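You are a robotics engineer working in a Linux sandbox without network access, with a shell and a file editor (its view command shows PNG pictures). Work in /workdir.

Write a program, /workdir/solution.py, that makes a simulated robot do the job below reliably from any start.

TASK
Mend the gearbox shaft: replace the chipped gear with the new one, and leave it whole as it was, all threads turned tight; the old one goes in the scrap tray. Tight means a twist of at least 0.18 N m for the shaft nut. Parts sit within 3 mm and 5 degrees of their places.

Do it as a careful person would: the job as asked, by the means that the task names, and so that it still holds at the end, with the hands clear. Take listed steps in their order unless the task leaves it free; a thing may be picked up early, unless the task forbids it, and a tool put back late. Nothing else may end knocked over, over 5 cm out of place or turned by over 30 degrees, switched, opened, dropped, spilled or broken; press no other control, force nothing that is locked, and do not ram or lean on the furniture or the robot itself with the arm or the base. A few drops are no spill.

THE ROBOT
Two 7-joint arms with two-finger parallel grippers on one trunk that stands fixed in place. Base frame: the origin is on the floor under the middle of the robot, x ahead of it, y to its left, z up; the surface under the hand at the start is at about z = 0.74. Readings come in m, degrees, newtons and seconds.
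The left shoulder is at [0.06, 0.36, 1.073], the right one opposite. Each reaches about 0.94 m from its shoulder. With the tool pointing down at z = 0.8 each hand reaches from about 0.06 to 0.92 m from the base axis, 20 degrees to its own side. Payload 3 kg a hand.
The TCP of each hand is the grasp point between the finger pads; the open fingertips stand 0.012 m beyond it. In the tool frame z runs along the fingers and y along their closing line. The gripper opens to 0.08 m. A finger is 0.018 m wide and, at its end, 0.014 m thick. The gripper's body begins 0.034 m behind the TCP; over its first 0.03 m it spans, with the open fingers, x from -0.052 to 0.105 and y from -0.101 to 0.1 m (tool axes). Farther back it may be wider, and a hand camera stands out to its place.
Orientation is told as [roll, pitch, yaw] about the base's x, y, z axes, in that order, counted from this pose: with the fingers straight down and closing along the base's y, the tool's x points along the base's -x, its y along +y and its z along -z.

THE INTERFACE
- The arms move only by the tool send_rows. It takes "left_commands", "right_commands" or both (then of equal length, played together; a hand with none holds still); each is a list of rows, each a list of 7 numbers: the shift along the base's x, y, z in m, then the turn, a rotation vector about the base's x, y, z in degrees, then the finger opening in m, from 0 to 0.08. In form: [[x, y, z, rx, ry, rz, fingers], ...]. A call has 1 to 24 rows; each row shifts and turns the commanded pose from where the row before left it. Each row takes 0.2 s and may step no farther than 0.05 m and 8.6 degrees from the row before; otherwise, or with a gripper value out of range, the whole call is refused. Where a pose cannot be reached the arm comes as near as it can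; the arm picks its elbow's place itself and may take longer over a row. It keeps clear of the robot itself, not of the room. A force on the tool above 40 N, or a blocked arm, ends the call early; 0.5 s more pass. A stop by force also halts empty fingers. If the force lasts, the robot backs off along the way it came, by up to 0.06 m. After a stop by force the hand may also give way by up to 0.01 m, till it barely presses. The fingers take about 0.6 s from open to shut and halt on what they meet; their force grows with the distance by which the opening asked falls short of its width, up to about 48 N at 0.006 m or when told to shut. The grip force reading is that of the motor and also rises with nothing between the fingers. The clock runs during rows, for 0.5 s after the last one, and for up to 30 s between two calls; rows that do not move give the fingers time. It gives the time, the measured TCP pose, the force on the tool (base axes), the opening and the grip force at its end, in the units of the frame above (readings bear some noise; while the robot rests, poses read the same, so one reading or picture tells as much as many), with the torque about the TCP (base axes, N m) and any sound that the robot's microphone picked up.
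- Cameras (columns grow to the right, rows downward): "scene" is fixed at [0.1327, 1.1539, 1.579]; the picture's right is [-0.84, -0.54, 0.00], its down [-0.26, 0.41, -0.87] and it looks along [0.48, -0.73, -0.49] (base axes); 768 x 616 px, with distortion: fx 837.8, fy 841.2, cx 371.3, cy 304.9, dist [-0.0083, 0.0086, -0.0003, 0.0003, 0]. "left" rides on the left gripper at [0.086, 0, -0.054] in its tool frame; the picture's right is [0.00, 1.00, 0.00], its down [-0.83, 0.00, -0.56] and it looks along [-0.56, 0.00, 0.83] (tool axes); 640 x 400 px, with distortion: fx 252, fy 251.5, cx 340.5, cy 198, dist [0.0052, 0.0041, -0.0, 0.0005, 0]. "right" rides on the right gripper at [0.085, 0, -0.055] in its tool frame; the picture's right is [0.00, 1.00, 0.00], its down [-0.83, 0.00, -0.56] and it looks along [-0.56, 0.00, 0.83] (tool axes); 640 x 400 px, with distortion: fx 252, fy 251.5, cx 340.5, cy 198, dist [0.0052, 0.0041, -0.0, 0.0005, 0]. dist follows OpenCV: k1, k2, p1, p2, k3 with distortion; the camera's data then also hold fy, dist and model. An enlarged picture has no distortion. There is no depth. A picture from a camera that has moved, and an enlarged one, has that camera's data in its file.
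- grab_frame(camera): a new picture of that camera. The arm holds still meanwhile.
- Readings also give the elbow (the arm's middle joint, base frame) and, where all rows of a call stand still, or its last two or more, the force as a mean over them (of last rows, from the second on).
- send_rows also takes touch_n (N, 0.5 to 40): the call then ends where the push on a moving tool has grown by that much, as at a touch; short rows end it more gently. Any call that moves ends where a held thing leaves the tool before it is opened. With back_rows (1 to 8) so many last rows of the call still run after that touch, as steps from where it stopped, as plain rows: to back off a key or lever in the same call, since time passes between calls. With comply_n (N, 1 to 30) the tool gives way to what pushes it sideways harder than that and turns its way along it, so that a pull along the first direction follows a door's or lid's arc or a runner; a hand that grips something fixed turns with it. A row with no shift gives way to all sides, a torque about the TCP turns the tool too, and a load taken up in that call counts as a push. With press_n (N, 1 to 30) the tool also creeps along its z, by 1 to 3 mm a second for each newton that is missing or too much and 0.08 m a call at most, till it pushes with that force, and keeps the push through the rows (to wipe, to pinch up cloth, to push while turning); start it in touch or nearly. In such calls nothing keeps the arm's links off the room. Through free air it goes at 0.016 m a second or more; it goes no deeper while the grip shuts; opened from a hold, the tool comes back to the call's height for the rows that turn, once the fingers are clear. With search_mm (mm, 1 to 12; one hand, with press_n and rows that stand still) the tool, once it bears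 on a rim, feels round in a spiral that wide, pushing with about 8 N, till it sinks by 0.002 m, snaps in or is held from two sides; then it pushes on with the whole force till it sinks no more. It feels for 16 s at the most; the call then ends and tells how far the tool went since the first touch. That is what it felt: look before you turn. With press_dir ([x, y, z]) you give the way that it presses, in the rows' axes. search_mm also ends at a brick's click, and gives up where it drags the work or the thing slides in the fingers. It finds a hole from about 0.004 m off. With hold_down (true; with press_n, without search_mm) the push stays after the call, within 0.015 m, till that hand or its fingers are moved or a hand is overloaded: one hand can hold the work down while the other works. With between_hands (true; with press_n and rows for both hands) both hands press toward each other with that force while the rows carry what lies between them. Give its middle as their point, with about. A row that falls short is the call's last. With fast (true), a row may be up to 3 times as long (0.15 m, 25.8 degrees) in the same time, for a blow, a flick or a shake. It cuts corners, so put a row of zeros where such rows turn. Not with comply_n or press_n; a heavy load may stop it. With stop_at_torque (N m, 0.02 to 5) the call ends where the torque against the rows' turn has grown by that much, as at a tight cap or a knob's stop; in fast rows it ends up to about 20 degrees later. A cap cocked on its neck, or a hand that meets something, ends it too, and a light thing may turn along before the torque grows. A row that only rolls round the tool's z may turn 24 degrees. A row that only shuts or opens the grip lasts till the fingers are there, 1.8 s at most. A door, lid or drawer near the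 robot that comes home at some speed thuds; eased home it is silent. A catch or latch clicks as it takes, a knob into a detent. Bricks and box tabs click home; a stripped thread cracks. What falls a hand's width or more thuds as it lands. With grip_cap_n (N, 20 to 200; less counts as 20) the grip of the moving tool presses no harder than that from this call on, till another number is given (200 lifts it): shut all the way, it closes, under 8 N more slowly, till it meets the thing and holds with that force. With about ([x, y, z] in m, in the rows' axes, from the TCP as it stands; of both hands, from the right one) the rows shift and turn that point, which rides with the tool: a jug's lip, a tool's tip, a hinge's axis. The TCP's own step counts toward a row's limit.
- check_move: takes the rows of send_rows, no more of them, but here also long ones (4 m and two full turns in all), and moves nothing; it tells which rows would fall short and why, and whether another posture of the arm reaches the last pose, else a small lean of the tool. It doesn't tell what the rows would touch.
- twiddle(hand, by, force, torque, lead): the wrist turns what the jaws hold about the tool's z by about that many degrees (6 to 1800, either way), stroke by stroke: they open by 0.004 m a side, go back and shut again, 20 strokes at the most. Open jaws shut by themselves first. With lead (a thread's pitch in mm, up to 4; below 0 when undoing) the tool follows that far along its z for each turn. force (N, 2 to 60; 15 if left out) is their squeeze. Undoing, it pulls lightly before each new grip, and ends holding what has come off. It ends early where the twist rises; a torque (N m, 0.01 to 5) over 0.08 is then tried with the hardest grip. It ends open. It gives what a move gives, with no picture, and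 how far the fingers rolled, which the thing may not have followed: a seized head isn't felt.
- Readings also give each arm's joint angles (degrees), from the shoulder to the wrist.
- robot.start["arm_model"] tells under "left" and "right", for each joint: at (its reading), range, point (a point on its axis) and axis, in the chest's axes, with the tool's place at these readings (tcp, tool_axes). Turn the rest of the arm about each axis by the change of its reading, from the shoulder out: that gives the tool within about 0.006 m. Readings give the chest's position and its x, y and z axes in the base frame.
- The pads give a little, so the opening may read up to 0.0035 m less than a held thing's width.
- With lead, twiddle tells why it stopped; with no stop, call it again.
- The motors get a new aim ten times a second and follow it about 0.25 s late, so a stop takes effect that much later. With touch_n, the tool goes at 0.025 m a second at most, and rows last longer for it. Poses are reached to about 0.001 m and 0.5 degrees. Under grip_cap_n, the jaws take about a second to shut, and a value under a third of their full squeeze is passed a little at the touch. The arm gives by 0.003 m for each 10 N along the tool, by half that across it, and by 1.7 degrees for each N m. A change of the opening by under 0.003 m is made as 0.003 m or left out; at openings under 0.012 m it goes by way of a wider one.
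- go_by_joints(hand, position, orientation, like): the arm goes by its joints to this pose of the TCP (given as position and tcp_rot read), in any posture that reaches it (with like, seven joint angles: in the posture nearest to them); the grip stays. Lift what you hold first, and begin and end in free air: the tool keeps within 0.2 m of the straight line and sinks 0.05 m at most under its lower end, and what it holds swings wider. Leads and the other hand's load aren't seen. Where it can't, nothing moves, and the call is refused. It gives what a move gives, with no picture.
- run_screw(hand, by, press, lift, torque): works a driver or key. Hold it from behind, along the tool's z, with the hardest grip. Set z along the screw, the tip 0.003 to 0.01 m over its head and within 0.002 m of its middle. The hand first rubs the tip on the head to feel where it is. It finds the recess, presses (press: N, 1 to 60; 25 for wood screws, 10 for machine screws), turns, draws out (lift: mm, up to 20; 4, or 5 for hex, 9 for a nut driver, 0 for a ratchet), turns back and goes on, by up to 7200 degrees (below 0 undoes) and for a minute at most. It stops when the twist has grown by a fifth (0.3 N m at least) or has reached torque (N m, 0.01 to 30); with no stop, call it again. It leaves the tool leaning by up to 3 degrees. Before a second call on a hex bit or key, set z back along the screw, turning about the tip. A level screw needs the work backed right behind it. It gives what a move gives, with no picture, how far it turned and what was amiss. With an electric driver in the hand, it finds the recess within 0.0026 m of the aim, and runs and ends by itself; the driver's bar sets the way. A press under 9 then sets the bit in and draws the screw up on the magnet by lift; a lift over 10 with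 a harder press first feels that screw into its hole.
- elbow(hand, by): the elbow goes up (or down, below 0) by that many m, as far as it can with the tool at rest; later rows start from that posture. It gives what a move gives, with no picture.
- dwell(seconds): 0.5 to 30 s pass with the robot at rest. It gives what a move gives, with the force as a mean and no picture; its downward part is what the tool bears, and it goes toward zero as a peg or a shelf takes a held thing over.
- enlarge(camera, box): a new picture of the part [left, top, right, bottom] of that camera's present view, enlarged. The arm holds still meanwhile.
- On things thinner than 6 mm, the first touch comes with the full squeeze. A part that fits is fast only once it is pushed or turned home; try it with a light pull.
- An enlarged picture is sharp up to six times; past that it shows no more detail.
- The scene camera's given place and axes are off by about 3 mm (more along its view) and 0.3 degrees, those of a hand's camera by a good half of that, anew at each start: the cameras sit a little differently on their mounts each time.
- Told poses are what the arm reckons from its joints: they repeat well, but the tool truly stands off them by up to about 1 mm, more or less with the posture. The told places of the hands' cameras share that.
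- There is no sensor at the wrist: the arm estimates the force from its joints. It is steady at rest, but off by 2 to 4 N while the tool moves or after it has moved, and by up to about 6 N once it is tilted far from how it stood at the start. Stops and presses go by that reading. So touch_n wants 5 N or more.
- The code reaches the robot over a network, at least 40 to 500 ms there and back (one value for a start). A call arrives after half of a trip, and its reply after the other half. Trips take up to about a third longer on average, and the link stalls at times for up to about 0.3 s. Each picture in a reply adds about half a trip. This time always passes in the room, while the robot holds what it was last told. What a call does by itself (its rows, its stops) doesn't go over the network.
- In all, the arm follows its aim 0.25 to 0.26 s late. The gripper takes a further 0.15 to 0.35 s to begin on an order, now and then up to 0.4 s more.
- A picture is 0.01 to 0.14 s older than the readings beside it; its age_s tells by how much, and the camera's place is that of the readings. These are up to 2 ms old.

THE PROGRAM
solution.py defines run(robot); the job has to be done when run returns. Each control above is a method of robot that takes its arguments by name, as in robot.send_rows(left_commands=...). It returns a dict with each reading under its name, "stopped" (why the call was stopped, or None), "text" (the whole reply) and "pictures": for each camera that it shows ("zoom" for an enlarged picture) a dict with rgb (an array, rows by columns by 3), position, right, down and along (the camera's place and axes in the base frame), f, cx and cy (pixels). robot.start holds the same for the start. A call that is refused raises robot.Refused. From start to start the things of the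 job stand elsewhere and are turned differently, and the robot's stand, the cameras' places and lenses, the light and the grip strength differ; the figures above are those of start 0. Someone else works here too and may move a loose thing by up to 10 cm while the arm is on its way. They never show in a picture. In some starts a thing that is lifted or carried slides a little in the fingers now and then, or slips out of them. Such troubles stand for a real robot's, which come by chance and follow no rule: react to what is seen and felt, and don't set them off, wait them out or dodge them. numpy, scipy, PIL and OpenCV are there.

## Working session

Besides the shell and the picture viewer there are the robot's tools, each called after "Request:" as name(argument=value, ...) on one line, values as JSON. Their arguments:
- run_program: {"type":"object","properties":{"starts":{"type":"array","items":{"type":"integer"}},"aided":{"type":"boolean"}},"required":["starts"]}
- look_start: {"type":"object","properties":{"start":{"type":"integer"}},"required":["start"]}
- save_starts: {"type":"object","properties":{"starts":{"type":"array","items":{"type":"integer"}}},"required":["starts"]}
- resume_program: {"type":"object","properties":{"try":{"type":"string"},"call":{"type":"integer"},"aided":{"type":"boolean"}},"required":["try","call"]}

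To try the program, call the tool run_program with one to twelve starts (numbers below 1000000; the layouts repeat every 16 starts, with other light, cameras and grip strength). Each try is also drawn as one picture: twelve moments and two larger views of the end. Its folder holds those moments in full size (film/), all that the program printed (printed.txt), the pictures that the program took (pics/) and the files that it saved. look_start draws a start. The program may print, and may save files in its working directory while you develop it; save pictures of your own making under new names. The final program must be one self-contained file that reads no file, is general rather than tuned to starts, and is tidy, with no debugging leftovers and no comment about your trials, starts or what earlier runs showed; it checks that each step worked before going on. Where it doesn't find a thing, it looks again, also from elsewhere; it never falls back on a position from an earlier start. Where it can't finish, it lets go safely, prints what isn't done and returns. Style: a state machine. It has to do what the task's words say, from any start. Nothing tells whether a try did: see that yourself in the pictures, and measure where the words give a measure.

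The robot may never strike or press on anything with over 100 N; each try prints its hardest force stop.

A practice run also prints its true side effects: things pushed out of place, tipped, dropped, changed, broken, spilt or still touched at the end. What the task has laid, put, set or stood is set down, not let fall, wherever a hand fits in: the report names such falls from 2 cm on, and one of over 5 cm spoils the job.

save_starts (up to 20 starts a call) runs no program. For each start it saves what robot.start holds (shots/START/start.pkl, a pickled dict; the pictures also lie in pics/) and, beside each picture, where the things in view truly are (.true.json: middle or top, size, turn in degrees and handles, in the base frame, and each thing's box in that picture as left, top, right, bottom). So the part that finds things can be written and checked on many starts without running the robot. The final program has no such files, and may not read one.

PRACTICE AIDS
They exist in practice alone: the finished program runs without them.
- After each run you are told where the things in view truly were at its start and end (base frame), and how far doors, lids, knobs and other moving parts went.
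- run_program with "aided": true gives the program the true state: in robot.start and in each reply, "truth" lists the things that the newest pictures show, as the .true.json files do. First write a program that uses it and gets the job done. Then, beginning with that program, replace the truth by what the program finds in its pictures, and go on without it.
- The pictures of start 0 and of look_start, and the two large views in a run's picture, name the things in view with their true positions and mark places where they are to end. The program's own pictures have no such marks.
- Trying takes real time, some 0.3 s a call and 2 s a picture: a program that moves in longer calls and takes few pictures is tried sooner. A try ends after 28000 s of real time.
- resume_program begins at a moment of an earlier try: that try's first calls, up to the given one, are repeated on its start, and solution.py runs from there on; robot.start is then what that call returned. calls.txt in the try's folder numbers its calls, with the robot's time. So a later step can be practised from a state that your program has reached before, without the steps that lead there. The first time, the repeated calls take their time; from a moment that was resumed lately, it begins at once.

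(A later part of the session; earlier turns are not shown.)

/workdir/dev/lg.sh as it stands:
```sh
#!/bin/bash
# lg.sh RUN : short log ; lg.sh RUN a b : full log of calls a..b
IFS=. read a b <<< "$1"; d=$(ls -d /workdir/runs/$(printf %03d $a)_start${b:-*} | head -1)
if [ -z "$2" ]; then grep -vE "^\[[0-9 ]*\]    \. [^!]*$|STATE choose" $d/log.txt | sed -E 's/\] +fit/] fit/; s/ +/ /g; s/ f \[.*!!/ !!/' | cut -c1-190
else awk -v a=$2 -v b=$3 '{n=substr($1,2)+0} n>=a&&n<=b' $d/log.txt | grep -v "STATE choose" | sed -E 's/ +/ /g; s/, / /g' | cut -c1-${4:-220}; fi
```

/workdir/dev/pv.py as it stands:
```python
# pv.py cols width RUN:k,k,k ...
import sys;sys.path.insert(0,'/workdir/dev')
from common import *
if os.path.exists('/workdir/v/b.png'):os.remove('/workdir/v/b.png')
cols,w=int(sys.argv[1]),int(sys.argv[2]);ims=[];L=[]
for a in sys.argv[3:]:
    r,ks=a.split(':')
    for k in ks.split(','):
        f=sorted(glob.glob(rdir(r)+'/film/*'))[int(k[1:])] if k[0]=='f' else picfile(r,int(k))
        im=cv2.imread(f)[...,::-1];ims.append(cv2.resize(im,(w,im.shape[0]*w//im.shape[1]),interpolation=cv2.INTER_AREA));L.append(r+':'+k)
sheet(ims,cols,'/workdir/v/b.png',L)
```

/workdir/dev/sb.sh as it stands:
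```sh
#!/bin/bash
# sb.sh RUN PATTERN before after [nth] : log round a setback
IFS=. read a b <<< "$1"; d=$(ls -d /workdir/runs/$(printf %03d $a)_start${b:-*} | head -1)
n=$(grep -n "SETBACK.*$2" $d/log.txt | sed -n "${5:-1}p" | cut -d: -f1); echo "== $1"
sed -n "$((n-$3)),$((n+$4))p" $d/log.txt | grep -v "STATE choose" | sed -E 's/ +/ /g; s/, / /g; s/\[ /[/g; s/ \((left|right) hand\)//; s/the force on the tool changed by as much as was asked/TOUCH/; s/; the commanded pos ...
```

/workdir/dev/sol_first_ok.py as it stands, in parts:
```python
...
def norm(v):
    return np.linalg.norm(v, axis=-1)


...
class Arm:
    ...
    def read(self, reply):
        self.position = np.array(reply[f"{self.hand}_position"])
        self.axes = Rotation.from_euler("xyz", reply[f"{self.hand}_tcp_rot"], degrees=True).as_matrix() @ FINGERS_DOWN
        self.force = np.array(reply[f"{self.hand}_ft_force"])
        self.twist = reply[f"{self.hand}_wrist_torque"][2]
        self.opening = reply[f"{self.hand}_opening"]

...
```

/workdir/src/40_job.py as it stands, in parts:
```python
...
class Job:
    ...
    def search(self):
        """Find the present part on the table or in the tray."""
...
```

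```bash
cd /workdir && python - <<'E'
import re,glob,numpy as np
for d in sorted(glob.glob('runs/026_*')):
    out=[]
    for h in 'lr':
        Q=[(int(m[0]),np.array(m[1].split(),int)) for m in re.findall(r'^\[(\d+) \d+\]    \. '+h+r' .* q \[([-\d ]+)\]',open(d+'/log.txt').read(),re.M)]
        A=np.array([q for _,q in Q]);fl=[n for n,q in Q if abs(q[0])>90 or abs(q[2])>90]
        out.append(f'{h} q1 {A[:,0].min()}..{A[:,0].max()} q2min {A[:,1].min()} q3 {A[:,2].min()}..{A[:,2].max()} q4min {A[:,3].min()} flip {fl[:2]} {len(fl)}')
    print(d,*out,sep=' | ')
E
dev/lg.sh 26.9 1 30 200 | grep " r "; dev/lg.sh 26.1 1 30 200 | grep -E " \. "; grep -h -o "out of reach.*" runs/02*/log.txt | sort | uniq -c | sort -rn | head -8
```

```text
runs/026_start1 | l q1 -50..61 q2min -18 q3 -56..46 q4min 76 flip [] 0 | r q1 -25..19 q2min -17 q3 6..27 q4min 45 flip [] 0
runs/026_start11 | l q1 -41..39 q2min -18 q3 -38..38 q4min 76 flip [] 0 | r q1 -23..12 q2min -16 q3 5..24 q4min 85 flip [] 0
runs/026_start13 | l q1 -21..65 q2min -21 q3 -47..23 q4min 40 flip [] 0 | r q1 -31..10 q2min -17 q3 13..36 q4min 41 flip [] 0
runs/026_start14 | l q1 -17..50 q2min -17 q3 -43..24 q4min 21 flip [] 0 | r q1 -21..8 q2min -17 q3 3..22 q4min 94 flip [] 0
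runs/026_start15 | l q1 -51..52 q2min -20 q3 -51..38 q4min 52 flip [] 0 | r q1 -20..19 q2min -16 q3 2..21 q4min 47 flip [] 0
runs/026_start2 | l q1 -46..40 q2min -18 q3 -51..35 q4min 74 flip [] 0 | r q1 -23..11 q2min -17 q3 3..22 q4min 43 flip [] 0
runs/026_start3 | l q1 -39..61 q2min -19 q3 -51..35 q4min 47 flip [] 0 | r q1 -29..16 q2min -17 q3 12..29 q4min 42 flip [] 0
runs/026_start4 | l q1 -34..55 q2min -18 q3 -54..41 q4min 76 flip [] 0 | r q1 -3..28 q2min -17 q3 -14..9 q4min 43 flip [] 0
runs/026_start5 | l q1 -26..36 q2min -17 q3 -50..29 q4min 46 flip [] 0 | r q1 -22..20 q2min -17 q3 3..23 q4min 43 flip [] 0
runs/026_start6 | l q1 -40..40 q2min -19 q3 -42..33 q4min 77 flip [] 0 | r q1 -30..1 q2min -17 q3 2..29 q4min 94 flip [] 0
runs/026_start7 | l q1 -48..74 q2min -20 q3 -51..40 q4min 77 flip [] 0 | r q1 -22..16 q2min -17 q3 4..26 q4min 41 flip [] 0
runs/026_start9 | l q1 6..10 q2min -18 q3 -23..-17 q4min 115 flip [] 0 | r q1 -146..21 q2min -89 q3 8..164 q4min 33 flip [172, 173] 48
[2 10] . r 24 d [146.1 160.1 -22.2] 162.0 p [ 0.7175 -0.2033 1.0659] f [0.2 0.7 1.1] tz -0.09 o 0.08 0.2 q [ 3 13 13 110 -31 37 -126]
[3 12] . r 5 d [24.2 42.4 -4.6] 34.0 p [ 0.7411 -0.1606 1.0609] f [0.6 1.6 1.7] tz -0.11 o 0.08 0.0 q [ -8 18 25 111 -18 19 -167]
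[5 15] . r 12 d [-237.4 -317.9 40. ] -61.0 p [ 0.5037 -0.4782 1.0997] f [0.9 1.0 0.2] tz -0.05 o 0.08 0.0 q [ -24 -17 9 132 3 64 -152]
[9 23] . r 15 d [234.5 432.3 -40. ] 70.0 p [ 0.7385 -0.0458 1.0596] f [1.4 0.9 -1.0] tz 0.05 o 0.08 0.1 q [ 1 25 26 102 -23 23 -165]
[12 25] . r 4 d [ 2.9 -114.4 0. ] -9.0 p [ 0.7412 -0.1604 1.0588] f [0.6 1.3 -0.6] tz -0.06 o 0.08 0.1 q [ -9 18 26 111 -19 19 -167]
[14 26] . r 4 d [-126.7 -25.5 0. ] 1.0 p [ 0.614 -0.1865 1.06 ] f [1.2 1.8 -0.1] tz -0.01 o 0.08 0.1 q [ -15 -4 33 138 8 11 -186]
[16 32] . r 24 d [123.9 121.6 -96. ] -162.0 p [ 0.7389 -0.065 0.9633] f [-0.1 -1.4 -0.5] tz 0.04 o 0.08 0.1 q [ 9 49 24 62 -20 79 -3]
[17 34] . r 6 d [ 27.8 34.9 -24. ] -40.0 p [ 0.7673 -0.0304 0.9395] f [-0.7 0.2 -0.3] tz 0.04 o 0.08 0.0 q [ 15 54 18 56 -15 72 36]
[19 38] . r 13 d [0. 0. 0.] 90.0 p [ 0.7664 -0.0299 0.939 ] f [1.1 -0.3 -1.3] tz 0.07 o 0.08 0.0 q [ 9 57 31 56 -27 73 -50]
[21 41] . r 13 d [0. 0. 0.] 90.0 p [ 0.7661 -0.0301 0.9392] f [-0.2 0.7 0.4] tz -0.06 o 0.08 0.1 q [ 3 61 44 55 -38 76 -136]
[23 44] . r 7 d [0. 0. 0.] 20.0 p [ 0.766 -0.03 0.9395] f [0.4 1.0 -0.3] tz -0.02 o 0.08 0.1 q [ -2 44 30 92 -78 19 -112]
[25 45] . r 4 d [-33.2 -16.4 120. ] 10.0 p [ 0.7331 -0.046 1.0594] f [0.7 1.2 0.5] tz -0.11 o 0.08 0.1 q [ -23 34 54 100 -50 30 -149]
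[28 49] . r 4 d [ 15. 11.2 -120. ] -10.0 p [ 0.748 -0.0349 0.9397] f [0.2 1.3 0.8] tz -0.14 o 0.08 0.1 q [ -2 40 28 96 -81 17 -107]
[30 51] . r 7 d [21.3 5.7 0. ] -15.0 p [ 0.7688 -0.0296 0.9395] f [-1.7 0.7 1.0] tz -0.03 o 0.0499 0.1 q [ 4 61 41 53 -36 76 -142]
[1 5] . l 20 d [ -5.2 161.2 -81.2] -135.0 p [0.5049 0.4793 1.0991] f [0.9 0.6 -0.3] tz 0.2 o 0.08 0.1 q [ 12 -18 -25 132 -8 65 -143]
[2 10] . r 24 d [128.1 -31.6 -36. ] 162.0 p [ 0.714 -0.1519 1.0681] f [-0.8 -0.7 -0.8] tz -0.01 o 0.08 0.1 q [ 8 15 14 107 -33 40 -121]
[3 12] . r 5 d [ 26.6 -10. -7.5] 34.0 p [ 0.7404 -0.1609 1.06 ] f [-1.1 -1.0 1.2] tz 0.07 o 0.08 0.0 q [ -8 18 25 111 -18 19 -168]
[5 16] . r 12 d [-237.2 -317.9 40. ] -61.0 p [ 0.5037 -0.4794 1.099 ] f [-0.4 1.3 -0.7] tz 0.02 o 0.08 0.1 q [ -24 -17 8 132 3 64 -152]
[6 18] . l 7 d [236.3 13.3 -40. ] -34.0 p [0.7401 0.4925 1.0591] f [0.6 0.0 0.3] tz 0.19 o 0.08 0.1 q [ 8 15 -19 115 13 17 -189]
[8 20] . l 9 d [ -4.4 -312.1 0. ] -26.0 p [0.7363 0.1804 1.0593] f [0.4 1.0 0.1] tz 0.33 o 0.08 0.0 q [ 24 15 -9 114 5 17 -183]
[11 24] . l 11 d [-231.9 298.8 40. ] 60.0 p [0.5049 0.4795 1.0986] f [0.5 1.3 1.6] tz 0.25 o 0.08 0.0 q [ 15 -18 -27 132 -9 64 -142]
[12 27] . r 12 d [237.2 317.9 -40. ] 61.0 p [ 0.7406 -0.1609 1.0605] f [-2.8 -1.4 0.7] tz -0.05 o 0.08 0.1 q [ -6 18 23 111 -17 20 -169]
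[14 29] . r 2 d [37.1 17.7 0. ] 1.0 p [ 0.778 -0.1443 1.0609] f [-3.2 -1.4 0.3] tz -0.01 o 0.08 0.1 q [ -4 24 22 101 -19 23 -168]
[16 33] . r 13 d [-274.3 -335.5 40. ] -62.0 p [ 0.5037 -0.479 1.1006] f [1.4 3.1 0.5] tz -0.24 o 0.08 0.1 q [ -22 -17 6 132 2 64 -152]
[17 38] . l 22 d [ 267.2 -310.2 -160. ] 150.0 p [0.7716 0.1688 0.9381] f [0.4 1.0 1.2] tz 0.07 o 0.08 0.1 q [ 32 44 -24 76 18 64 21]
[19 42] . l 13 d [0. 0. 0.] -90.0 p [0.7717 0.169 0.9377] f [1.0 0.1 -0.5] tz 0.4 o 0.08 0.1 q [ 21 42 -9 76 6 62 -63]
[21 46] . l 13 d [0. 0. 0.] -90.0 p [0.772 0.1691 0.9379] f [1.9 0.8 -0.3] tz 0.22 o 0.08 0.0 q [ 10 42 6 77 -5 62 -148]
[23 48] . l 7 d [0. 0. 0.] -20.0 p [0.7725 0.1686 0.9391] f [-0.3 -1.2 0.3] tz 0.15 o 0.08 0.1 q [ 25 33 -16 108 -34 -3 -134]
[25 50] . l 4 d [-40.2 10.8 120. ] -10.0 p [0.7313 0.1794 1.0583] f [0.3 -1.4 -1.0] tz 0.09 o 0.08 0.1 q [ -8 15 24 115 -15 18 -169]
[27 56] . l 3 d [89.3 28.3 0. ] 4.0 p [0.8208 0.208 1.0587] f [-1.9 1.7 -0.1] tz 0.07 o 0.08 0.1 q [ -4 29 18 94 -16 25 -170]
[29 62] . l 6 d [-199.4 2.5 0. ] -4.0 p [0.6222 0.2108 1.0582] f [1.1 0.1 -0.7] tz 0.12 o 0.08 0.0 q [ -11 -4 27 138 5 11 -183]
     36 out of reach
     13 out of reach, approached as far as the arm can: row 3 (row 3: joint 3, 7 at its end (1 is at the shoulder); short by 0.
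      4 out of reach, approached as far as the arm can: row 1 (row 1: the arm is stretched; short by 0.001 m and 3.0 degrees)
      3 out of reach, approached as far as the arm can: row 1 (row 1: the arm is stretched; short by 0.001 m and 5.0 degrees)
      3 out of reach, approached as far as the arm can: row 1 (row 1: the arm is stretched; short by 0.001 m and 4.0 degrees)
      2 out of reach, approached as far as the arm can: row 1 (row 1: the arm is stretched; short by 0.002 m and 6.0 degrees)
      2 out of reach, approached as far as the arm can: row 1 (row 1: the arm is stretched; short by 0.001 m and 8.0 degrees)
      2 out of reach, approached as far as the arm can: row 1 (row 1: the arm is stretched; short by 0.001 m and 7.0 degrees)
```

```bash
cd /workdir && dev/lg.sh 26.9 96 175 200 | grep -E " r |STATE" | sed -E 's/ f \[.*q \[/ q [/' | awk '{ if ($0 ~ /STATE/ || $5>3) print }' | cut -c1-130
```

```text
[97 182] . r 11 d [ 0. 0. -42.5] 0.0 p [ 0.6206 -0.3205 0.7571] q [ -35 44 36 119 -49 33 -138] !! stopped in row 11 (right hand): 
[99 185] . r 6 d [ 0. 0. 182.9] 0.0 p [ 0.6199 -0.3203 0.9404] q [ -52 22 58 123 -26 48 -152]
[99 185] STATE pull_off synchro hub
[100 188] . r 9 d [127.5 284.7 0. ] 21.0 p [ 0.7474 -0.0359 0.9393] q [ -4 41 31 96 -83 18 -108]
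[104 193] . r 14 d [ 0. 0. -65.1] 0.0 p [ 0.7653 -0.0303 0.876 ] q [ 0 50 26 89 -89 16 -102]
[107 199] . r 14 d [ 0. 0. 66.1] 0.0 p [ 0.766 -0.0313 0.9404] q [ -4 44 32 92 -80 20 -112]
[107 199] STATE park synchro hub
[108 203] . r 10 d [ 164.7 -273.3 0. ] -21.0 p [ 0.9305 -0.3044 0.9405] q [ -17 61 32 64 -65 27 -133]
[109 205] . r 5 d [ 0. 0. -142.1] 0.0 p [ 0.9302 -0.3053 0.798 ] q [ -11 77 24 52 -68 19 -129]
[112 209] . r 11 d [ 0. 0. -43.] 0.0 p [ 0.9299 -0.3045 0.7573] q [ -9 84 24 44 -67 18 -131]
[114 212] . r 6 d [ 0. 0. 182.7] 0.0 p [ 0.9299 -0.3046 0.94 ] q [ -17 61 31 64 -64 26 -133]
[114 212] STATE pull_off small gear
[115 215] . r 10 d [-164.7 273.7 0. ] 21.0 p [ 0.7655 -0.0312 0.9402] q [ -3 44 31 92 -80 19 -111]
[117 220] . r 18 d [ 0. 0. -85.3] 0.0 p [ 0.7653 -0.0307 0.8557] q [ 1 52 26 87 -92 16 -100]
[120 227] . r 18 d [ 0. 0. 86.2] 0.0 p [ 0.766 -0.0312 0.9411] q [ -3 44 31 92 -80 19 -112]
[120 227] STATE park small gear
[121 230] . r 8 d [ -0.3 -273.8 0. ] -21.0 p [ 0.7652 -0.3047 0.9405] q [-19 31 20 107 -86 10 -98]
[122 231] . r 5 d [ 0. 0. -143.1] 0.0 p [ 0.7662 -0.3047 0.7987] q [ -17 49 19 96 -119 13 -69]
[125 235] . r 11 d [ 0. 0. -42.5] 0.0 p [ 0.7655 -0.3045 0.7572] q [ -17 54 20 93 -125 15 -64]
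[127 239] . r 6 d [ 0. 0. 182.8] 0.0 p [ 0.7645 -0.3052 0.9404] q [-18 30 19 108 -86 10 -98]
[127 239] STATE pull_off spacer
[128 241] . r 8 d [ 0.4 273.8 0. ] 21.0 p [ 0.7658 -0.0312 0.9416] q [ -4 44 31 92 -80 19 -112]
[130 246] . r 20 d [ 0. 0. -99.1] 0.0 p [ 0.7655 -0.0313 0.8405] q [ 3 54 23 86 -94 14 -97]
[132 253] . r 20 d [ 0. 0. 99.1] 0.0 p [ 0.7659 -0.0311 0.9415] q [ -3 44 31 92 -80 19 -112]
[132 253] STATE park spacer
[133 255] . r 7 d [ 75.2 -199.2 0. ] -16.0 p [ 0.8399 -0.2294 0.9411] q [ -16 44 27 90 -74 18 -116]
[134 257] . r 5 d [ 0. 0. -143.1] 0.0 p [ 0.8408 -0.2294 0.7986] q [ -6 60 15 78 -91 11 -97]
[137 261] . r 11 d [ 0. 0. -41.9] 0.0 p [ 0.8405 -0.2302 0.757 ] q [ -6 65 14 74 -96 10 -92]
[139 264] . r 6 d [ 0. 0. 183.] 0.0 p [ 0.8402 -0.2305 0.9406] q [ -15 44 27 90 -74 18 -116]
[139 264] STATE pull_off chipped gear
[140 266] . r 7 d [-75.1 199. 0. ] 16.0 p [ 0.7651 -0.0305 0.942 ] q [ -3 44 31 92 -80 19 -111]
[142 272] . r 24 d [ 0. 0. -117.1] 0.0 p [ 0.7655 -0.0307 0.8235] q [ 4 56 22 84 -96 14 -95]
[144 280] . r 24 d [ 0. 0. 117.1] 0.0 p [ 0.7656 -0.031 0.9411] q [ -3 44 31 92 -80 19 -112]
[144 280] STATE scrap chipped gear
[145 283] . r 5 d [-134.5 69.1 0. ] 10.0 p [0.6299 0.0387 0.9409] q [ 2 31 30 110 -93 14 -94]
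[146 284] . r 4 d [ 0. 0. -138.5] 0.0 p [0.6307 0.039 0.8031] q [ 5 49 29 101 -122 18 -71]
[149 288] . r 11 d [ 0. 0. -42.2] 0.0 p [0.6305 0.0385 0.7624] q [ 6 54 28 98 -127 20 -68]
[151 292] . r 6 d [ 0. 0. 177.6] 0.0 p [0.6302 0.0384 0.9416] q [ 3 31 30 110 -92 14 -94]
[151 292] STATE fetch chipped gear
[152 294] . r 7 d [4.2 1.6 0. ] -0.0 p [0.6353 0.04 0.9417] q [ -2 45 48 87 -36 64 -151]
[153 296] . r 6 d [ 0. 0. -141.4] 0.0 p [0.6354 0.0408 0.7999] q [ 3 57 40 87 -43 52 -147]
[156 300] . r 9 d [ 0. 0. -40.] 0.0 p [0.634 0.0406 0.76 ] q [ 4 62 39 85 -46 50 -146]
[159 304] . r 6 d [ 0. 0. 182.8] 0.0 p [0.6337 0.0394 0.9417] q [ -2 45 49 88 -36 64 -150]
[159 304] STATE scrap chipped gear
[160 306] . r 7 d [ 17.2 -214.6 0. ] -7.0 p [ 0.6514 -0.1748 0.9417] q [ -30 32 53 109 -31 54 -160]
[161 309] . r 4 d [ 0. 0. -137.4] 0.0 p [ 0.6514 -0.1759 0.8055] q [ -22 45 41 109 -42 43 -154]
[164 313] . r 11 d [ 0. 0. -42.] 0.0 p [ 0.6521 -0.1759 0.7634] q [ -19 50 37 107 -46 40 -152]
[166 316] . r 6 d [ 0. 0. 176.6] 0.0 p [ 0.6519 -0.1752 0.9427] q [ -30 31 52 109 -30 54 -161]
[167 318] . r 5 d [-38.8 -11.5 120. ] -0.0 p [ 0.613 -0.187 1.0626] q [ -47 -10 66 138 28 14 -201]
[168 318] STATE search chipped gear
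[171 319] STATE fetch new gear
[171 319] STATE drag new gear
[172 325] . r 8 d [ 238.9 77. -120. ] -27.0 p [ 0.852 -0.1107 0.9416] q [-142 -68 134 45 40 68 -163]
[173 327] . r 6 d [ 0. 0. -129.1] 0.0 p [ 0.852 -0.1101 0.8133] q [-143 -79 136 43 43 59 -162]
[175 332] . r 14 d [ 0. 0. -41.] 0.0 p [ 0.8518 -0.1099 0.7733] q [-146 -84 136 37 43 58 -161]
```

```bash
cd /workdir && W=330 dev/sb.sh 26.14 "stopped on its way" 12 12; tail -5 runs/026_start14/printed.txt; grep -c . runs/026_start14/calls.txt; tail -3 runs/026_start14/calls.txt | cut -c1-400
```

```text
== 26.14
[94 189] STATE pull_off ball bearing
[95 191] . l 9 d [96.1 -295.6 0. ] -22.0 p [0.8196 0.1194 0.9408] f [-2.8 0.9 0.0] tz -0.08 o 0.0564 0.1 q [11 62 15 42 -14 78 -166]
[96 192] . l 1 d [0. 0. 0.] 0.0 p [0.8196 0.1196 0.9408] f [-2.5 0.9 0.7] tz -0.06 o 0.0564 0.0 q [11 62 15 42 -14 78 -166]
[97 195] . l 11 d [0. 0. -51.5] 0.0 p [0.8193 0.12 0.8894] f [-1.1 0.3 0.0] tz 0.01 o 0.0564 0.0 q [11 64 15 46 -14 72 -165]
[98 196] . l 1 d [0.3 -0.7 -0.9] 0.0 p [0.8196 0.1189 0.8882] f [-0.9 1.7 0.9] tz -0.03 o 0.0564 0.0 q [11 64 15 45 -14 72 -165]
[99 198] . l 1 d [0. 0. 0.] 0.0 p [0.8197 0.1192 0.8884] f [-0.9 1.5 3.0] tz -0.01 o 0.0459 46.9 q [11 64 15 45 -14 72 -165]
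[100 200] . l 11 d [0. 0. 11.] 70.0 p [0.8195 0.1191 0.8918] f [3.7 -0.7 -10.7] tz -0.21 o 0.0459 47.5 q [15 63 6 46 -6 72 -98]
[101 204] . l 11 d [0. 0. 11.] -70.0 p [0.8201 0.1185 0.91 ] f [-0.6 0.3 -1.2] tz -0.08 o 0.0449 41.6 q [11 63 16 44 -15 74 -165]
[102 206] . l 7 d [0. 0. 30.4] 0.0 p [0.8196 0.1191 0.9398] f [-1.0 0.4 -1.8] tz -0.19 o 0.0449 41.3 q [11 62 16 42 -14 77 -166]
[102 206] STATE park ball bearing
[103 208] . l 8 d [10.1 266.3 0. ] 19.0 p [0.8362 0.297 0.9397] f [0.6 1.6 0.3] tz -0.04 o 0.0 27.9 q [-3 54 14 57 -12 71 -165] !! heard: thud stopped in row 6: the held thing left the tool
[103 208] SETBACK the arm stopped on its way
[103 208] STATE recover ball bearing
[104 210] . l 2 d [0. 0. 0.] -0.0 p [0.8363 0.2968 0.9395] f [-1.3 -0.4 -0.1] tz -0.09 o 0.0673 0.1 q [-3 54 14 56 -12 71 -165]
[105 211] . l 1 d [0. 0. 0.3] 0.0 p [0.8364 0.2968 0.9396] f [-1.2 -0.4 -0.2] tz -0.11 o 0.0673 0.0 q [-3 54 14 56 -12 71 -165]
[105 211] STATE search ball bearing
[106 213] . l 6 d [-39.9 3.2 120. ] -10.0 p [0.7978 0.2996 1.0609] f [-1.1 1.1 -0.5] tz -0.33 o 0.0673 0.1 q [-12 22 18 104 -16 21 -170]
[107 213] fit #19 ball bearing [0.8199 0.2615 0.7454] moved [-16.3 -35.5 -19.6] yaw 0.0 sup 0.37/0.02 ERR [-0.1 -0.5 -9.6] yaw -70.0 tilt 0
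[108 213] fit #20 ball bearing [0.82 0.2619 0.7516] moved [-0.7 -1.2 -13.4] yaw 0.0 sup 1.00/1.00 ERR [-0. -0.1 -3.4] yaw -70.0 tilt 0
[108 213] STATE pull_off synchro hub
[109 216] . l 7 d [1.4 -178. -120. ] -3.0 p [0.799 0.1223 0.9409] f [-0.6 1.3 0.9] tz -0.25 o 0.0799 0.0 q [22 38 -9 99 -34 2 -136]
[110 216] fit #21 synchro hub [0.8198 0.1195 0.8749] moved [0.2 0.1 -0.1] yaw -0.0 sup 0.85/0.70 ERR [-0.2 -0.5 -0.1] yaw -90.0 tilt 0
recover: the arm stopped on its way
recover: row 1 steps farther than a row can; nothing moved
Not done: the shaft nut is not in its place; the nut has not been tightened
finish: row 1 steps farther than a row can; nothing moved
calls 311 sim 558 real 623
311
309 555.3 s send_rows
310 556.2 s send_rows
311 557.5 s send_rows
```

```bash
cd /workdir && W=300 dev/sb.sh 26.14 "not in the fingers" 17 16
```

```text
== 26.14
[260 487] . l 1 d [-0.5 -0.4 -3.3] 0.0 p [0.7234 0.4155 0.7552] f [-0.3 1.3 0.8] tz 0.05 o 0.05 0.0 q [-14 48 10 97 -13 36 -161]
[261 489] . l 1 d [0. 0. 0.] 0.0 p [0.7234 0.4156 0.7552] f [-0.4 1.5 0.7] tz 0.06 o 0.0292 46.5 q [-14 48 10 97 -13 36 -161]
[262 491] . l 6 d [0. 0. 188.6] 0.0 p [0.723 0.416 0.9433] f [-0.6 0.4 -1.6] tz -0.12 o 0.0292 47.1 q [-17 28 14 99 -8 54 -164]
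[262 491] STATE slide_on shaft nut
[263 493] . l 9 d [96.3 -295.9 0. ] -24.0 p [0.8204 0.1196 0.9444] f [0.0 0.5 -0.4] tz -0.09 o 0.0292 47.2 q [10 62 18 41 -17 78 -165]
[264 497] . l 12 d [0. 0. 0.] 240.0 p [0.8202 0.1197 0.9436] f [-1.0 0.6 -0.9] tz -0.17 o 0.0292 47.1 q [22 61 -11 42 9 77 67]
[265 498] . l 4 d [0. 0. -16.3] 0.0 p [0.82 0.1197 0.927 ] f [-1.2 1.0 0.0] tz -0.04 o 0.0292 47.0 q [22 61 -10 44 9 75 67]
[266 498] fit #42 shaft nut [0.8253 0.1259 0.9175] moved [5.3 6.2 -7.8] yaw 321.6 sup 0.48/0.30 ERR [4.3 4.9 -6.5] yaw -98.0 tilt 4
[267 499] . l 1 d [-5.7 -6.6 0. ] 0.0 p [0.8139 0.1138 0.9267] f [-0.7 1.2 -0.6] tz -0.17 o 0.0292 47.1 q [23 59 -11 48 9 73 67]
[268 500] . l 3 d [0. 0. -6.7] 0.0 p [0.8143 0.1127 0.9213] f [-0.8 0.4 2.8] tz 0.18 o 0.0292 47.0 q [23 60 -10 48 9 73 67]
[268 500] STATE screw shaft nut
[269 501] . l 1 d [0. 0. 2.8] 0.0 p [0.8143 0.113 0.9229] f [-0.9 0.8 -1.0] tz 0.06 o 0.0292 47.4 q [23 60 -10 48 9 73 67]
[270 504] . l 11 d [0. 0. -1.] -240.0 p [0.8147 0.1128 0.9232] f [-1.4 0.7 0.0] tz -0.17 o 0.0292 47.2 q [8 62 22 46 -20 75 -163]
[271 506] . l 2 d [0. 0. 4.4] 0.0 p [0.8146 0.1129 0.9269] f [-0.2 0.2 -1.2] tz -0.32 o 0.0462 0.2 q [8 62 22 46 -20 76 -163]
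[272 509] . l 12 d [5.7 6.6 -10.7] 240.0 p [0.82 0.1196 0.9166] f [0.7 -0.1 -0.6] tz -0.19 o 0.0462 0.0 q [21 62 -9 44 8 74 68] !! heard: thud
[273 511] . l 1 d [0. 0. 0.] 0.0 p [0.8198 0.1199 0.9164] f [0.2 0.9 -0.9] tz -0.15 o 0.0 36.7 q [21 62 -9 44 8 74 68]
[273 511] SETBACK the shaft nut is not in the fingers
[273 511] STATE recover shaft nut
[274 512] . l 2 d [0. 0. 3.9] 0.0 p [0.8198 0.12 0.9205] f [-1.0 1.1 -1.6] tz -0.21 o 0.0496 0.0 q [21 62 -9 44 8 75 68]
[275 513] . l 3 d [0. 0. 23.6] 0.0 p [0.8201 0.1199 0.9436] f [-0.5 1.2 -1.8] tz -0.27 o 0.0496 0.0 q [21 61 -9 41 8 78 68]
[276 515] . l 24 d [-2.7 0.4 0. ] -165.0 p [0.8184 0.12 0.9434] f [-0.9 -0.8 -0.7] tz -0.13 o 0.0214 0.0 q [18 69 -4 28 6 86 48] !! left hand out of reach approached as far as the arm can: row 4 (row 4: the arm is stretched; short by 0.002 m and 7.0 degrees)
[276 515] SETBACK the arm stopped on its way
[276 515] STATE recover shaft nut
[277 516] . l 2 d [0. 0. 0.] -0.0 p [0.8165 0.1201 0.943 ] f [0.4 -0.8 -0.4] tz -0.09 o 0.0496 0.0 q [18 71 -4 24 6 88 48]
[278 517] . l 1 d [0. 0. -3.4] 0.0 p [0.8164 0.1198 0.9403] f [-0.1 0.2 0.4] tz -0.17 o 0.0496 0.1 q [17 67 0 31 3 84 48]
[279 519] . l 24 d [-2.1 -0.1 0. ] -165.0 p [0.8166 0.1203 0.94 ] f [-0.6 0.4 -0.9] tz -0.06 o 0.0214 0.1 q [17 70 0 26 3 87 48] !! left hand out of reach approached as far as the arm can: row 1 (row 1: the arm is stretched; short by 0.001 m and 6.0 degrees)
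[279 519] SETBACK the arm stopped on its way
[279 519] STATE recover shaft nut
[280 521] . l 2 d [0. 0. 0.] -0.0 p [0.8148 0.1208 0.9397] f [-1.2 0.7 -0.4] tz -0.12 o 0.0496 0.1 q [17 71 0 23 3 89 48]
[281 522] . l 1 d [0. 0. 0.] 0.0 p [0.8149 0.1208 0.9397] f [-1.2 0.7 -0.6] tz -0.13 o 0.0496 0.1 q [17 71 0 23 3 89 48]
[282 523] . l 24 d [-0.7 -0.3 0. ] -164.0 p [0.8149 0.1208 0.9397] f [-1.1 0.7 -0.5] tz -0.13 o 0.0214 0.0 q [17 71 0 23 3 89 48] !! left hand out of reach approached as far as the arm can: row 1 (row 1: the arm is stretched; short by 0.002 m and 7.0 degrees)
[282 523] SETBACK the arm stopped on its way
[282 523] STATE recover shaft nut
```

```bash
cd /workdir && dev/lg.sh 26.5 95 104 200 | grep -E "fit|STATE|SETB"; python dev/pv.py 3 420 26.11:31,32,34,33 26.14:42 26.5:19
```

```text
[95 188] SETBACK the ball bearing is not in the fingers
[95 188] STATE recover ball bearing
[97 193] STATE search ball bearing
[99 195] fit #15 ball bearing [0.6387 0.3842 0.7395] moved [ 2.9 -0.5 -25.5] yaw -0.0 sup 0.45/0.00 ERR [ 1.7 0.2 -15.5] yaw -60.0 tilt 0
[100 195] fit #16 ball bearing [0.6386 0.3839 0.7497] moved [ -0.1 -0.3 -15.3] yaw -0.0 sup 0.64/0.29 ERR [ 1.6 -0.1 -5.3] yaw -60.0 tilt 0
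[100 195] fit #16 ball bearing [0.6052 0.3921 0.752 ] moved [-30.6 7.4 -13. ] yaw -0.0 sup 0.06/0.04 ERR [-31.8 8.1 -3. ] yaw -60.0 tilt 0
[100 195] fit #16 ball bearing [0.6747 0.3781 0.7145] moved [ 38.9 -6.6 -50.5] yaw 0.1 sup 0.06/0.05 ERR [ 37.7 -5.9 -40.5] yaw -60.0 tilt 0
[102 198] fit #17 ball bearing [0.6394 0.3845 0.7528] moved [-20.6 -15.5 -12.2] yaw 0.0 sup 0.46/0.43 ERR [ 2.4 0.5 -2.2] yaw -60.0 tilt 0
[103 198] fit #18 ball bearing [0.6384 0.3842 0.7504] moved [ -1.6 -0.8 -14.6] yaw -0.0 sup 0.83/0.66 ERR [ 1.4 0.2 -4.6] yaw -60.0 tilt 0
[103 198] STATE pull_off synchro hub
```

View /workdir/v/b.png

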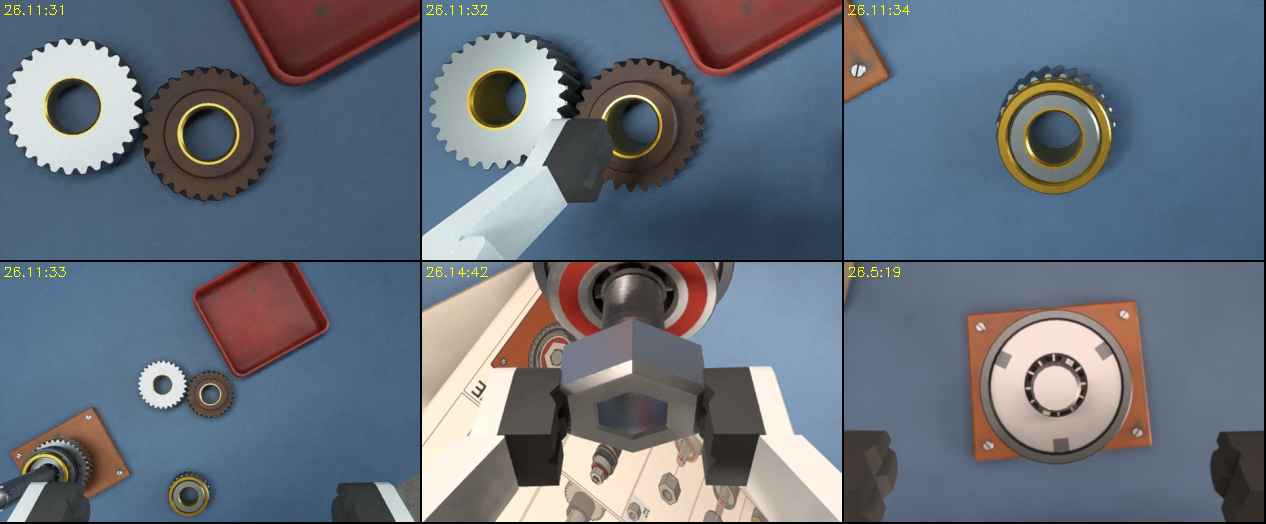

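```bash
cd /workdir && cat > dev/fitstat.py <<'E'
import re,glob,sys,numpy as np
rows=[]
for d in sorted(sum((glob.glob(f'/workdir/runs/{int(r):03d}_*') for r in sys.argv[2:]),[])):
    F=[eval(l) for l in open(d+'/fits.txt')];L=[l for l in open(d+'/log.txt') if ' fit #' in l]
    for f,l in zip(F,L):
        g=lambda k:np.array(re.search(k+r' \[(.*?)\]',l).group(1).split(),float) if k in l else None
        f.update(run=re.sub(r'.*/0*(\d+)_start',r'\1.',d),moved=g('moved'),err=g('ERR'),sup=[float(x) for x in re.search(r'sup (\S+)',l).group(1).split('/')],tilt=f['truth']['tilt'] if f['truth'] else None);rows.append(f)
for f in rows:
    if eval(sys.argv[1],dict(f,n=lambda v:0 if v is None else np.linalg.norm(v))):print(f['run'],f['k'],f['state'],f['name'],'mv',f['moved'],'err',f['err'],f['sup'],'tilt',f['tilt'])
E
python dev/fitstat.py "held and (n(moved)>2.5 or n(err)>2 or (tilt or 0)>1 or sup[0]<.5)" 26 | sed -E 's/ +/ /g'; python dev/fitstat.py "held" 26 | wc -l
```

```text
26.1 25 scrap chipped gear mv [ 1.1 -1.5 1.1] err [-1.8 -2.9 0.4] [0.88, 0.77] tilt 0
26.11 20 park synchro hub mv [ 0.6 0.6 -1.1] err [-0.2 0.4 -0.9] [0.89, 0.88] tilt 2
26.13 17 park synchro hub mv [-0.2 -1.7 -3.6] err [ 0.1 -0.6 -3.3] [0.38, 0.38] tilt 0
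26.13 22 scrap chipped gear mv [0. 0.4 0.6] err [-1.9 2.6 0.8] [0.74, 0.48] tilt 0
26.14 42 slide_on shaft nut mv [ 5.3 6.2 -7.8] err [ 4.3 4.9 -6.5] [0.48, 0.3] tilt 4
26.15 23 scrap chipped gear mv [3.6 0.5 2.1] err [-0.3 -3.3 2.5] [0.53, 0.29] tilt 0
26.2 18 park shaft nut mv [ 2.6 1.2 -0.5] err [1.9 2. 0.6] [0.83, 0.8] tilt 2
26.2 22 park synchro hub mv [-0.2 -1.2 -3.5] err [ 0.2 -0.1 -4.1] [0.35, 0.34] tilt 0
26.2 28 scrap chipped gear mv [ 0.5 -0.1 -0.3] err [-1.1 -2.2 3.5] [0.84, 0.68] tilt 0
26.3 16 park ball bearing mv [-3.3 -0.5 -1.9] err [-3.2 0.1 -2.3] [0.39, 0.32] tilt 2
26.3 26 scrap chipped gear mv [ 0.8 -2.1 -1.6] err [-1.3 -2. -0.6] [0.86, 0.71] tilt 0
26.4 18 park shaft nut mv [ 5.5 1.4 -2.6] err [6.2 0.8 2.2] [0.57, 0.5] tilt 4
26.5 20 park synchro hub mv [-1.3 -1.6 -4. ] err [-0.2 -0.6 -3.9] [0.35, 0.3] tilt 0
26.5 25 scrap chipped gear mv [-0.6 1. 1.1] err [-0.4 0.9 3. ] [0.49, 0.32] tilt 0
26.6 18 park shaft nut mv [3.5 1.6 0.7] err [3.5 0.9 1. ] [0.62, 0.52] tilt 2
26.7 21 park synchro hub mv [-0.4 -1.2 -3.1] err [-0.2 -1.2 -3.2] [0.33, 0.3] tilt 0
26.7 27 scrap chipped gear mv [ 0.1 -0.3 1.6] err [-1.9 -1.1 1.1] [0.49, 0.29] tilt 0
116
```

```bash
cd /workdir && python dev/fitstat.py "held and name=='shaft nut'" 20 21 22 26 | sed -E 's/ +/ /g'; echo; python dev/fitstat.py "held and state=='slide_on' and name!='shaft nut' and (n(moved)>1.2 or n(err)>1)" 26 | sed -E 's/ +/ /g'; python dev/fitstat.py "held and err is not None and n(moved-err)>2" 26 | sed -E 's/ +/ /g' | grep -v scrap
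```

```text
26.1 32 slide_on spacer mv [0.3 0. 0.7] err [ 0.5 -1.3 0. ] [0.95, 0.95] tilt 0
26.1 39 slide_on small gear mv [-0.2 -0.2 0.3] err [ 0.5 -1. -0.1] [0.64, 0.29] tilt 0
26.1 43 slide_on ball bearing mv [-0.8 -0.3 0.5] err [-0.3 -1. 0.2] [0.99, 0.98] tilt 0
26.14 37 slide_on synchro hub mv [-0.2 0.4 -0.5] err [-0.8 -0.8 0. ] [1.0, 1.0] tilt 0
26.14 39 slide_on ball bearing mv [-1.4 0.1 -0. ] err [ 0.5 -0.2 0.1] [1.0, 1.0] tilt 0
26.2 35 slide_on new gear mv [ 0.2 0.2 -1.2] err [ 0.1 0.6 -0.2] [0.98, 0.96] tilt 0
26.2 37 slide_on spacer mv [0.4 0.5 0.2] err [0.5 0.9 0.4] [0.95, 0.91] tilt 0
26.2 39 slide_on small gear mv [ 0.2 0.2 -0.4] err [-0. 0.9 -0.6] [0.93, 0.86] tilt 0
26.2 47 slide_on synchro hub mv [-0.4 0. -0.2] err [0.2 1.3 0.1] [1.0, 1.0] tilt 0
26.3 37 slide_on spacer mv [-0.8 -0. 1.8] err [-0.2 0.6 0.5] [0.95, 0.91] tilt 0
26.4 31 slide_on new gear mv [0.9 0.5 0.9] err [0.3 0. 0.6] [0.98, 0.96] tilt 1
26.4 33 slide_on spacer mv [-0.6 0.6 0.2] err [ 0.7 -0.7 0.6] [0.87, 0.84] tilt 1
26.4 37 slide_on synchro hub mv [-1. 0.8 0.1] err [ 0.9 0.4 -0.1] [0.96, 0.96] tilt 0
26.1 17 park shaft nut mv [-0.7 -0.2 1.9] err [ 0.1 -0.3 -0. ] [0.83, 0.75] tilt 0
26.14 42 slide_on shaft nut mv [ 5.3 6.2 -7.8] err [ 4.3 4.9 -6.5] [0.48, 0.3] tilt 4
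26.4 18 park shaft nut mv [ 5.5 1.4 -2.6] err [6.2 0.8 2.2] [0.57, 0.5] tilt 4Traceback (most recent call last):
  File "/workdir/dev/fitstat.py", line 4, in <module>
    F=[eval(l) for l in open(d+'/fits.txt')];L=[l for l in open(d+'/log.txt') if ' fit #' in l]
                        ~~~~^^^^^^^^^^^^^^^
FileNotFoundError: [Errno 2] No such file or directory: '/workdir/runs/021_start0/fits.txt'
```

```bash
cd /workdir && python dev/fitstat.py "held and name=='shaft nut'" 20 22 26 | sed -E 's/ +/ /g'; dev/lg.sh 26.14 254 262 200; python dev/pv.py 3 420 26.4:18 26.6:18 26.2:18 26.1:17 26.14:41 26.13:17
```

```text
20.0 18 park shaft nut mv [-0.1 -0.2 0.1] err [ 0.2 0.5 -0.2] [0.8, 0.66] tilt 0
20.2 18 park shaft nut mv [ 0.6 0.6 -1.5] err [ 0.5 1.6 -0.1] [0.69, 0.62] tilt 0
20.9 14 park shaft nut mv [-0.1 -0.2 -1.3] err [ 0.4 0.8 -0.5] [0.64, 0.36] tilt 0
22.0 18 slide_on shaft nut mv [ 1. 0.1 -0.4] err [ 0.1 0.7 -0.8] [0.71, 0.59] tilt 0
26.1 17 park shaft nut mv [-0.7 -0.2 1.9] err [ 0.1 -0.3 -0. ] [0.83, 0.75] tilt 0
26.1 55 slide_on shaft nut mv [-0.4 -0.1 1.1] err [-0.7 -0.8 0.2] [0.71, 0.61] tilt 0
26.11 17 park shaft nut mv [0.7 0.5 2. ] err [0.7 0.4 0.8] [0.61, 0.43] tilt 0
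26.13 14 park shaft nut mv [-1. -0.4 0.3] err [-0.2 0.1 0.1] [0.74, 0.66] tilt 0
26.13 40 slide_on shaft nut mv [0. 0.3 0.9] err [0. 0.8 0.8] [0.8, 0.7] tilt 0
26.14 18 park shaft nut mv [ 1.5 0.1 -0.2] err [ 0.8 -0.3 -0.4] [0.84, 0.75] tilt 0
26.14 42 slide_on shaft nut mv [ 5.3 6.2 -7.8] err [ 4.3 4.9 -6.5] [0.48, 0.3] tilt 4
26.15 14 park shaft nut mv [ 0.8 0.3 -0.5] err [-0.1 -0.3 -0.2] [0.79, 0.64] tilt 0
26.2 18 park shaft nut mv [ 2.6 1.2 -0.5] err [1.9 2. 0.6] [0.83, 0.8] tilt 2
26.2 52 slide_on shaft nut mv [ 0.1 -0.2 0.5] err [0.6 0.4 0.5] [0.68, 0.54] tilt 0
26.4 18 park shaft nut mv [ 5.5 1.4 -2.6] err [6.2 0.8 2.2] [0.57, 0.5] tilt 4
26.4 43 slide_on shaft nut mv [0.2 0.5 0.1] err [ 0.8 -0.8 0.5] [0.79, 0.66] tilt 0
26.5 14 park shaft nut mv [-0.2 0.7 -0.7] err [0.6 0.6 0.4] [0.56, 0.54] tilt 0
26.6 18 park shaft nut mv [3.5 1.6 0.7] err [3.5 0.9 1. ] [0.62, 0.52] tilt 2
26.7 18 park shaft nut mv [0.4 0.2 0.3] err [0.2 0.5 0.3] [0.8, 0.75] tilt 0
26.9 14 park shaft nut mv [-0. -0.1 -0.7] err [ 0.4 0.7 -0. ] [0.65, 0.39] tilt 0
[254 478] fit #40 ball bearing [0.8199 0.1191 0.886 ] moved [ 0.3 -0.2 -4. ] yaw -0.0 sup 1.00/1.00 ERR [-0.1 -0.9 -1. ] yaw -52.0 tilt 0
[254 478] STATE fetch shaft nut
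[255 480] . l 9 d [-72.8 292.8 0. ] 24.0 p [0.7249 0.4151 0.9431] f [0.1 0.4 0.2] tz -0.05 o 0.0799 0.1 q [ -16 29 13 98 -8 54 -164]
[256 482] . l 6 d [ 0. 0. -145.3] 0.0 p [0.7256 0.4153 0.7984] f [0.1 1.1 -0.1] tz -0.05 o 0.0799 0.0 q [ -15 43 11 98 -12 40 -162]
[257 482] fit #41 shaft nut [0.7236 0.4156 0.7529] moved [-1.4 0.6 -0.1] yaw 45.5 sup 0.57/0.36 ERR [ 0.6 -0.4 -0.1] yaw 45.0 tilt 0
[258 484] . l 1 d [-1.2 0.7 0. ] 0.0 p [0.7239 0.416 0.7978] f [0.7 -0.1 0.6] tz -0.09 o 0.05 0.1 q [ -15 43 11 99 -12 40 -162]
[259 486] . l 9 d [ 0. 0. -40.] 0.0 p [0.7243 0.4161 0.758 ] f [-0.4 0.4 -0.5] tz -0.02 o 0.05 0.2 q [ -14 48 10 97 -13 36 -161]
[260 487] . l 1 d [-0.5 -0.4 -3.3] 0.0 p [0.7234 0.4155 0.7552] f [-0.3 1.3 0.8] tz 0.05 o 0.05 0.0 q [ -14 48 10 97 -13 36 -161]
[261 489] . l 1 d [0. 0. 0.] 0.0 p [0.7234 0.4156 0.7552] f [-0.4 1.5 0.7] tz 0.06 o 0.0292 46.5 q [ -14 48 10 97 -13 36 -161]
[262 491] . l 6 d [ 0. 0. 188.6] 0.0 p [0.723 0.416 0.9433] f [-0.6 0.4 -1.6] tz -0.12 o 0.0292 47.1 q [ -17 28 14 99 -8 54 -164]
[262 491] STATE slide_on shaft nut
```

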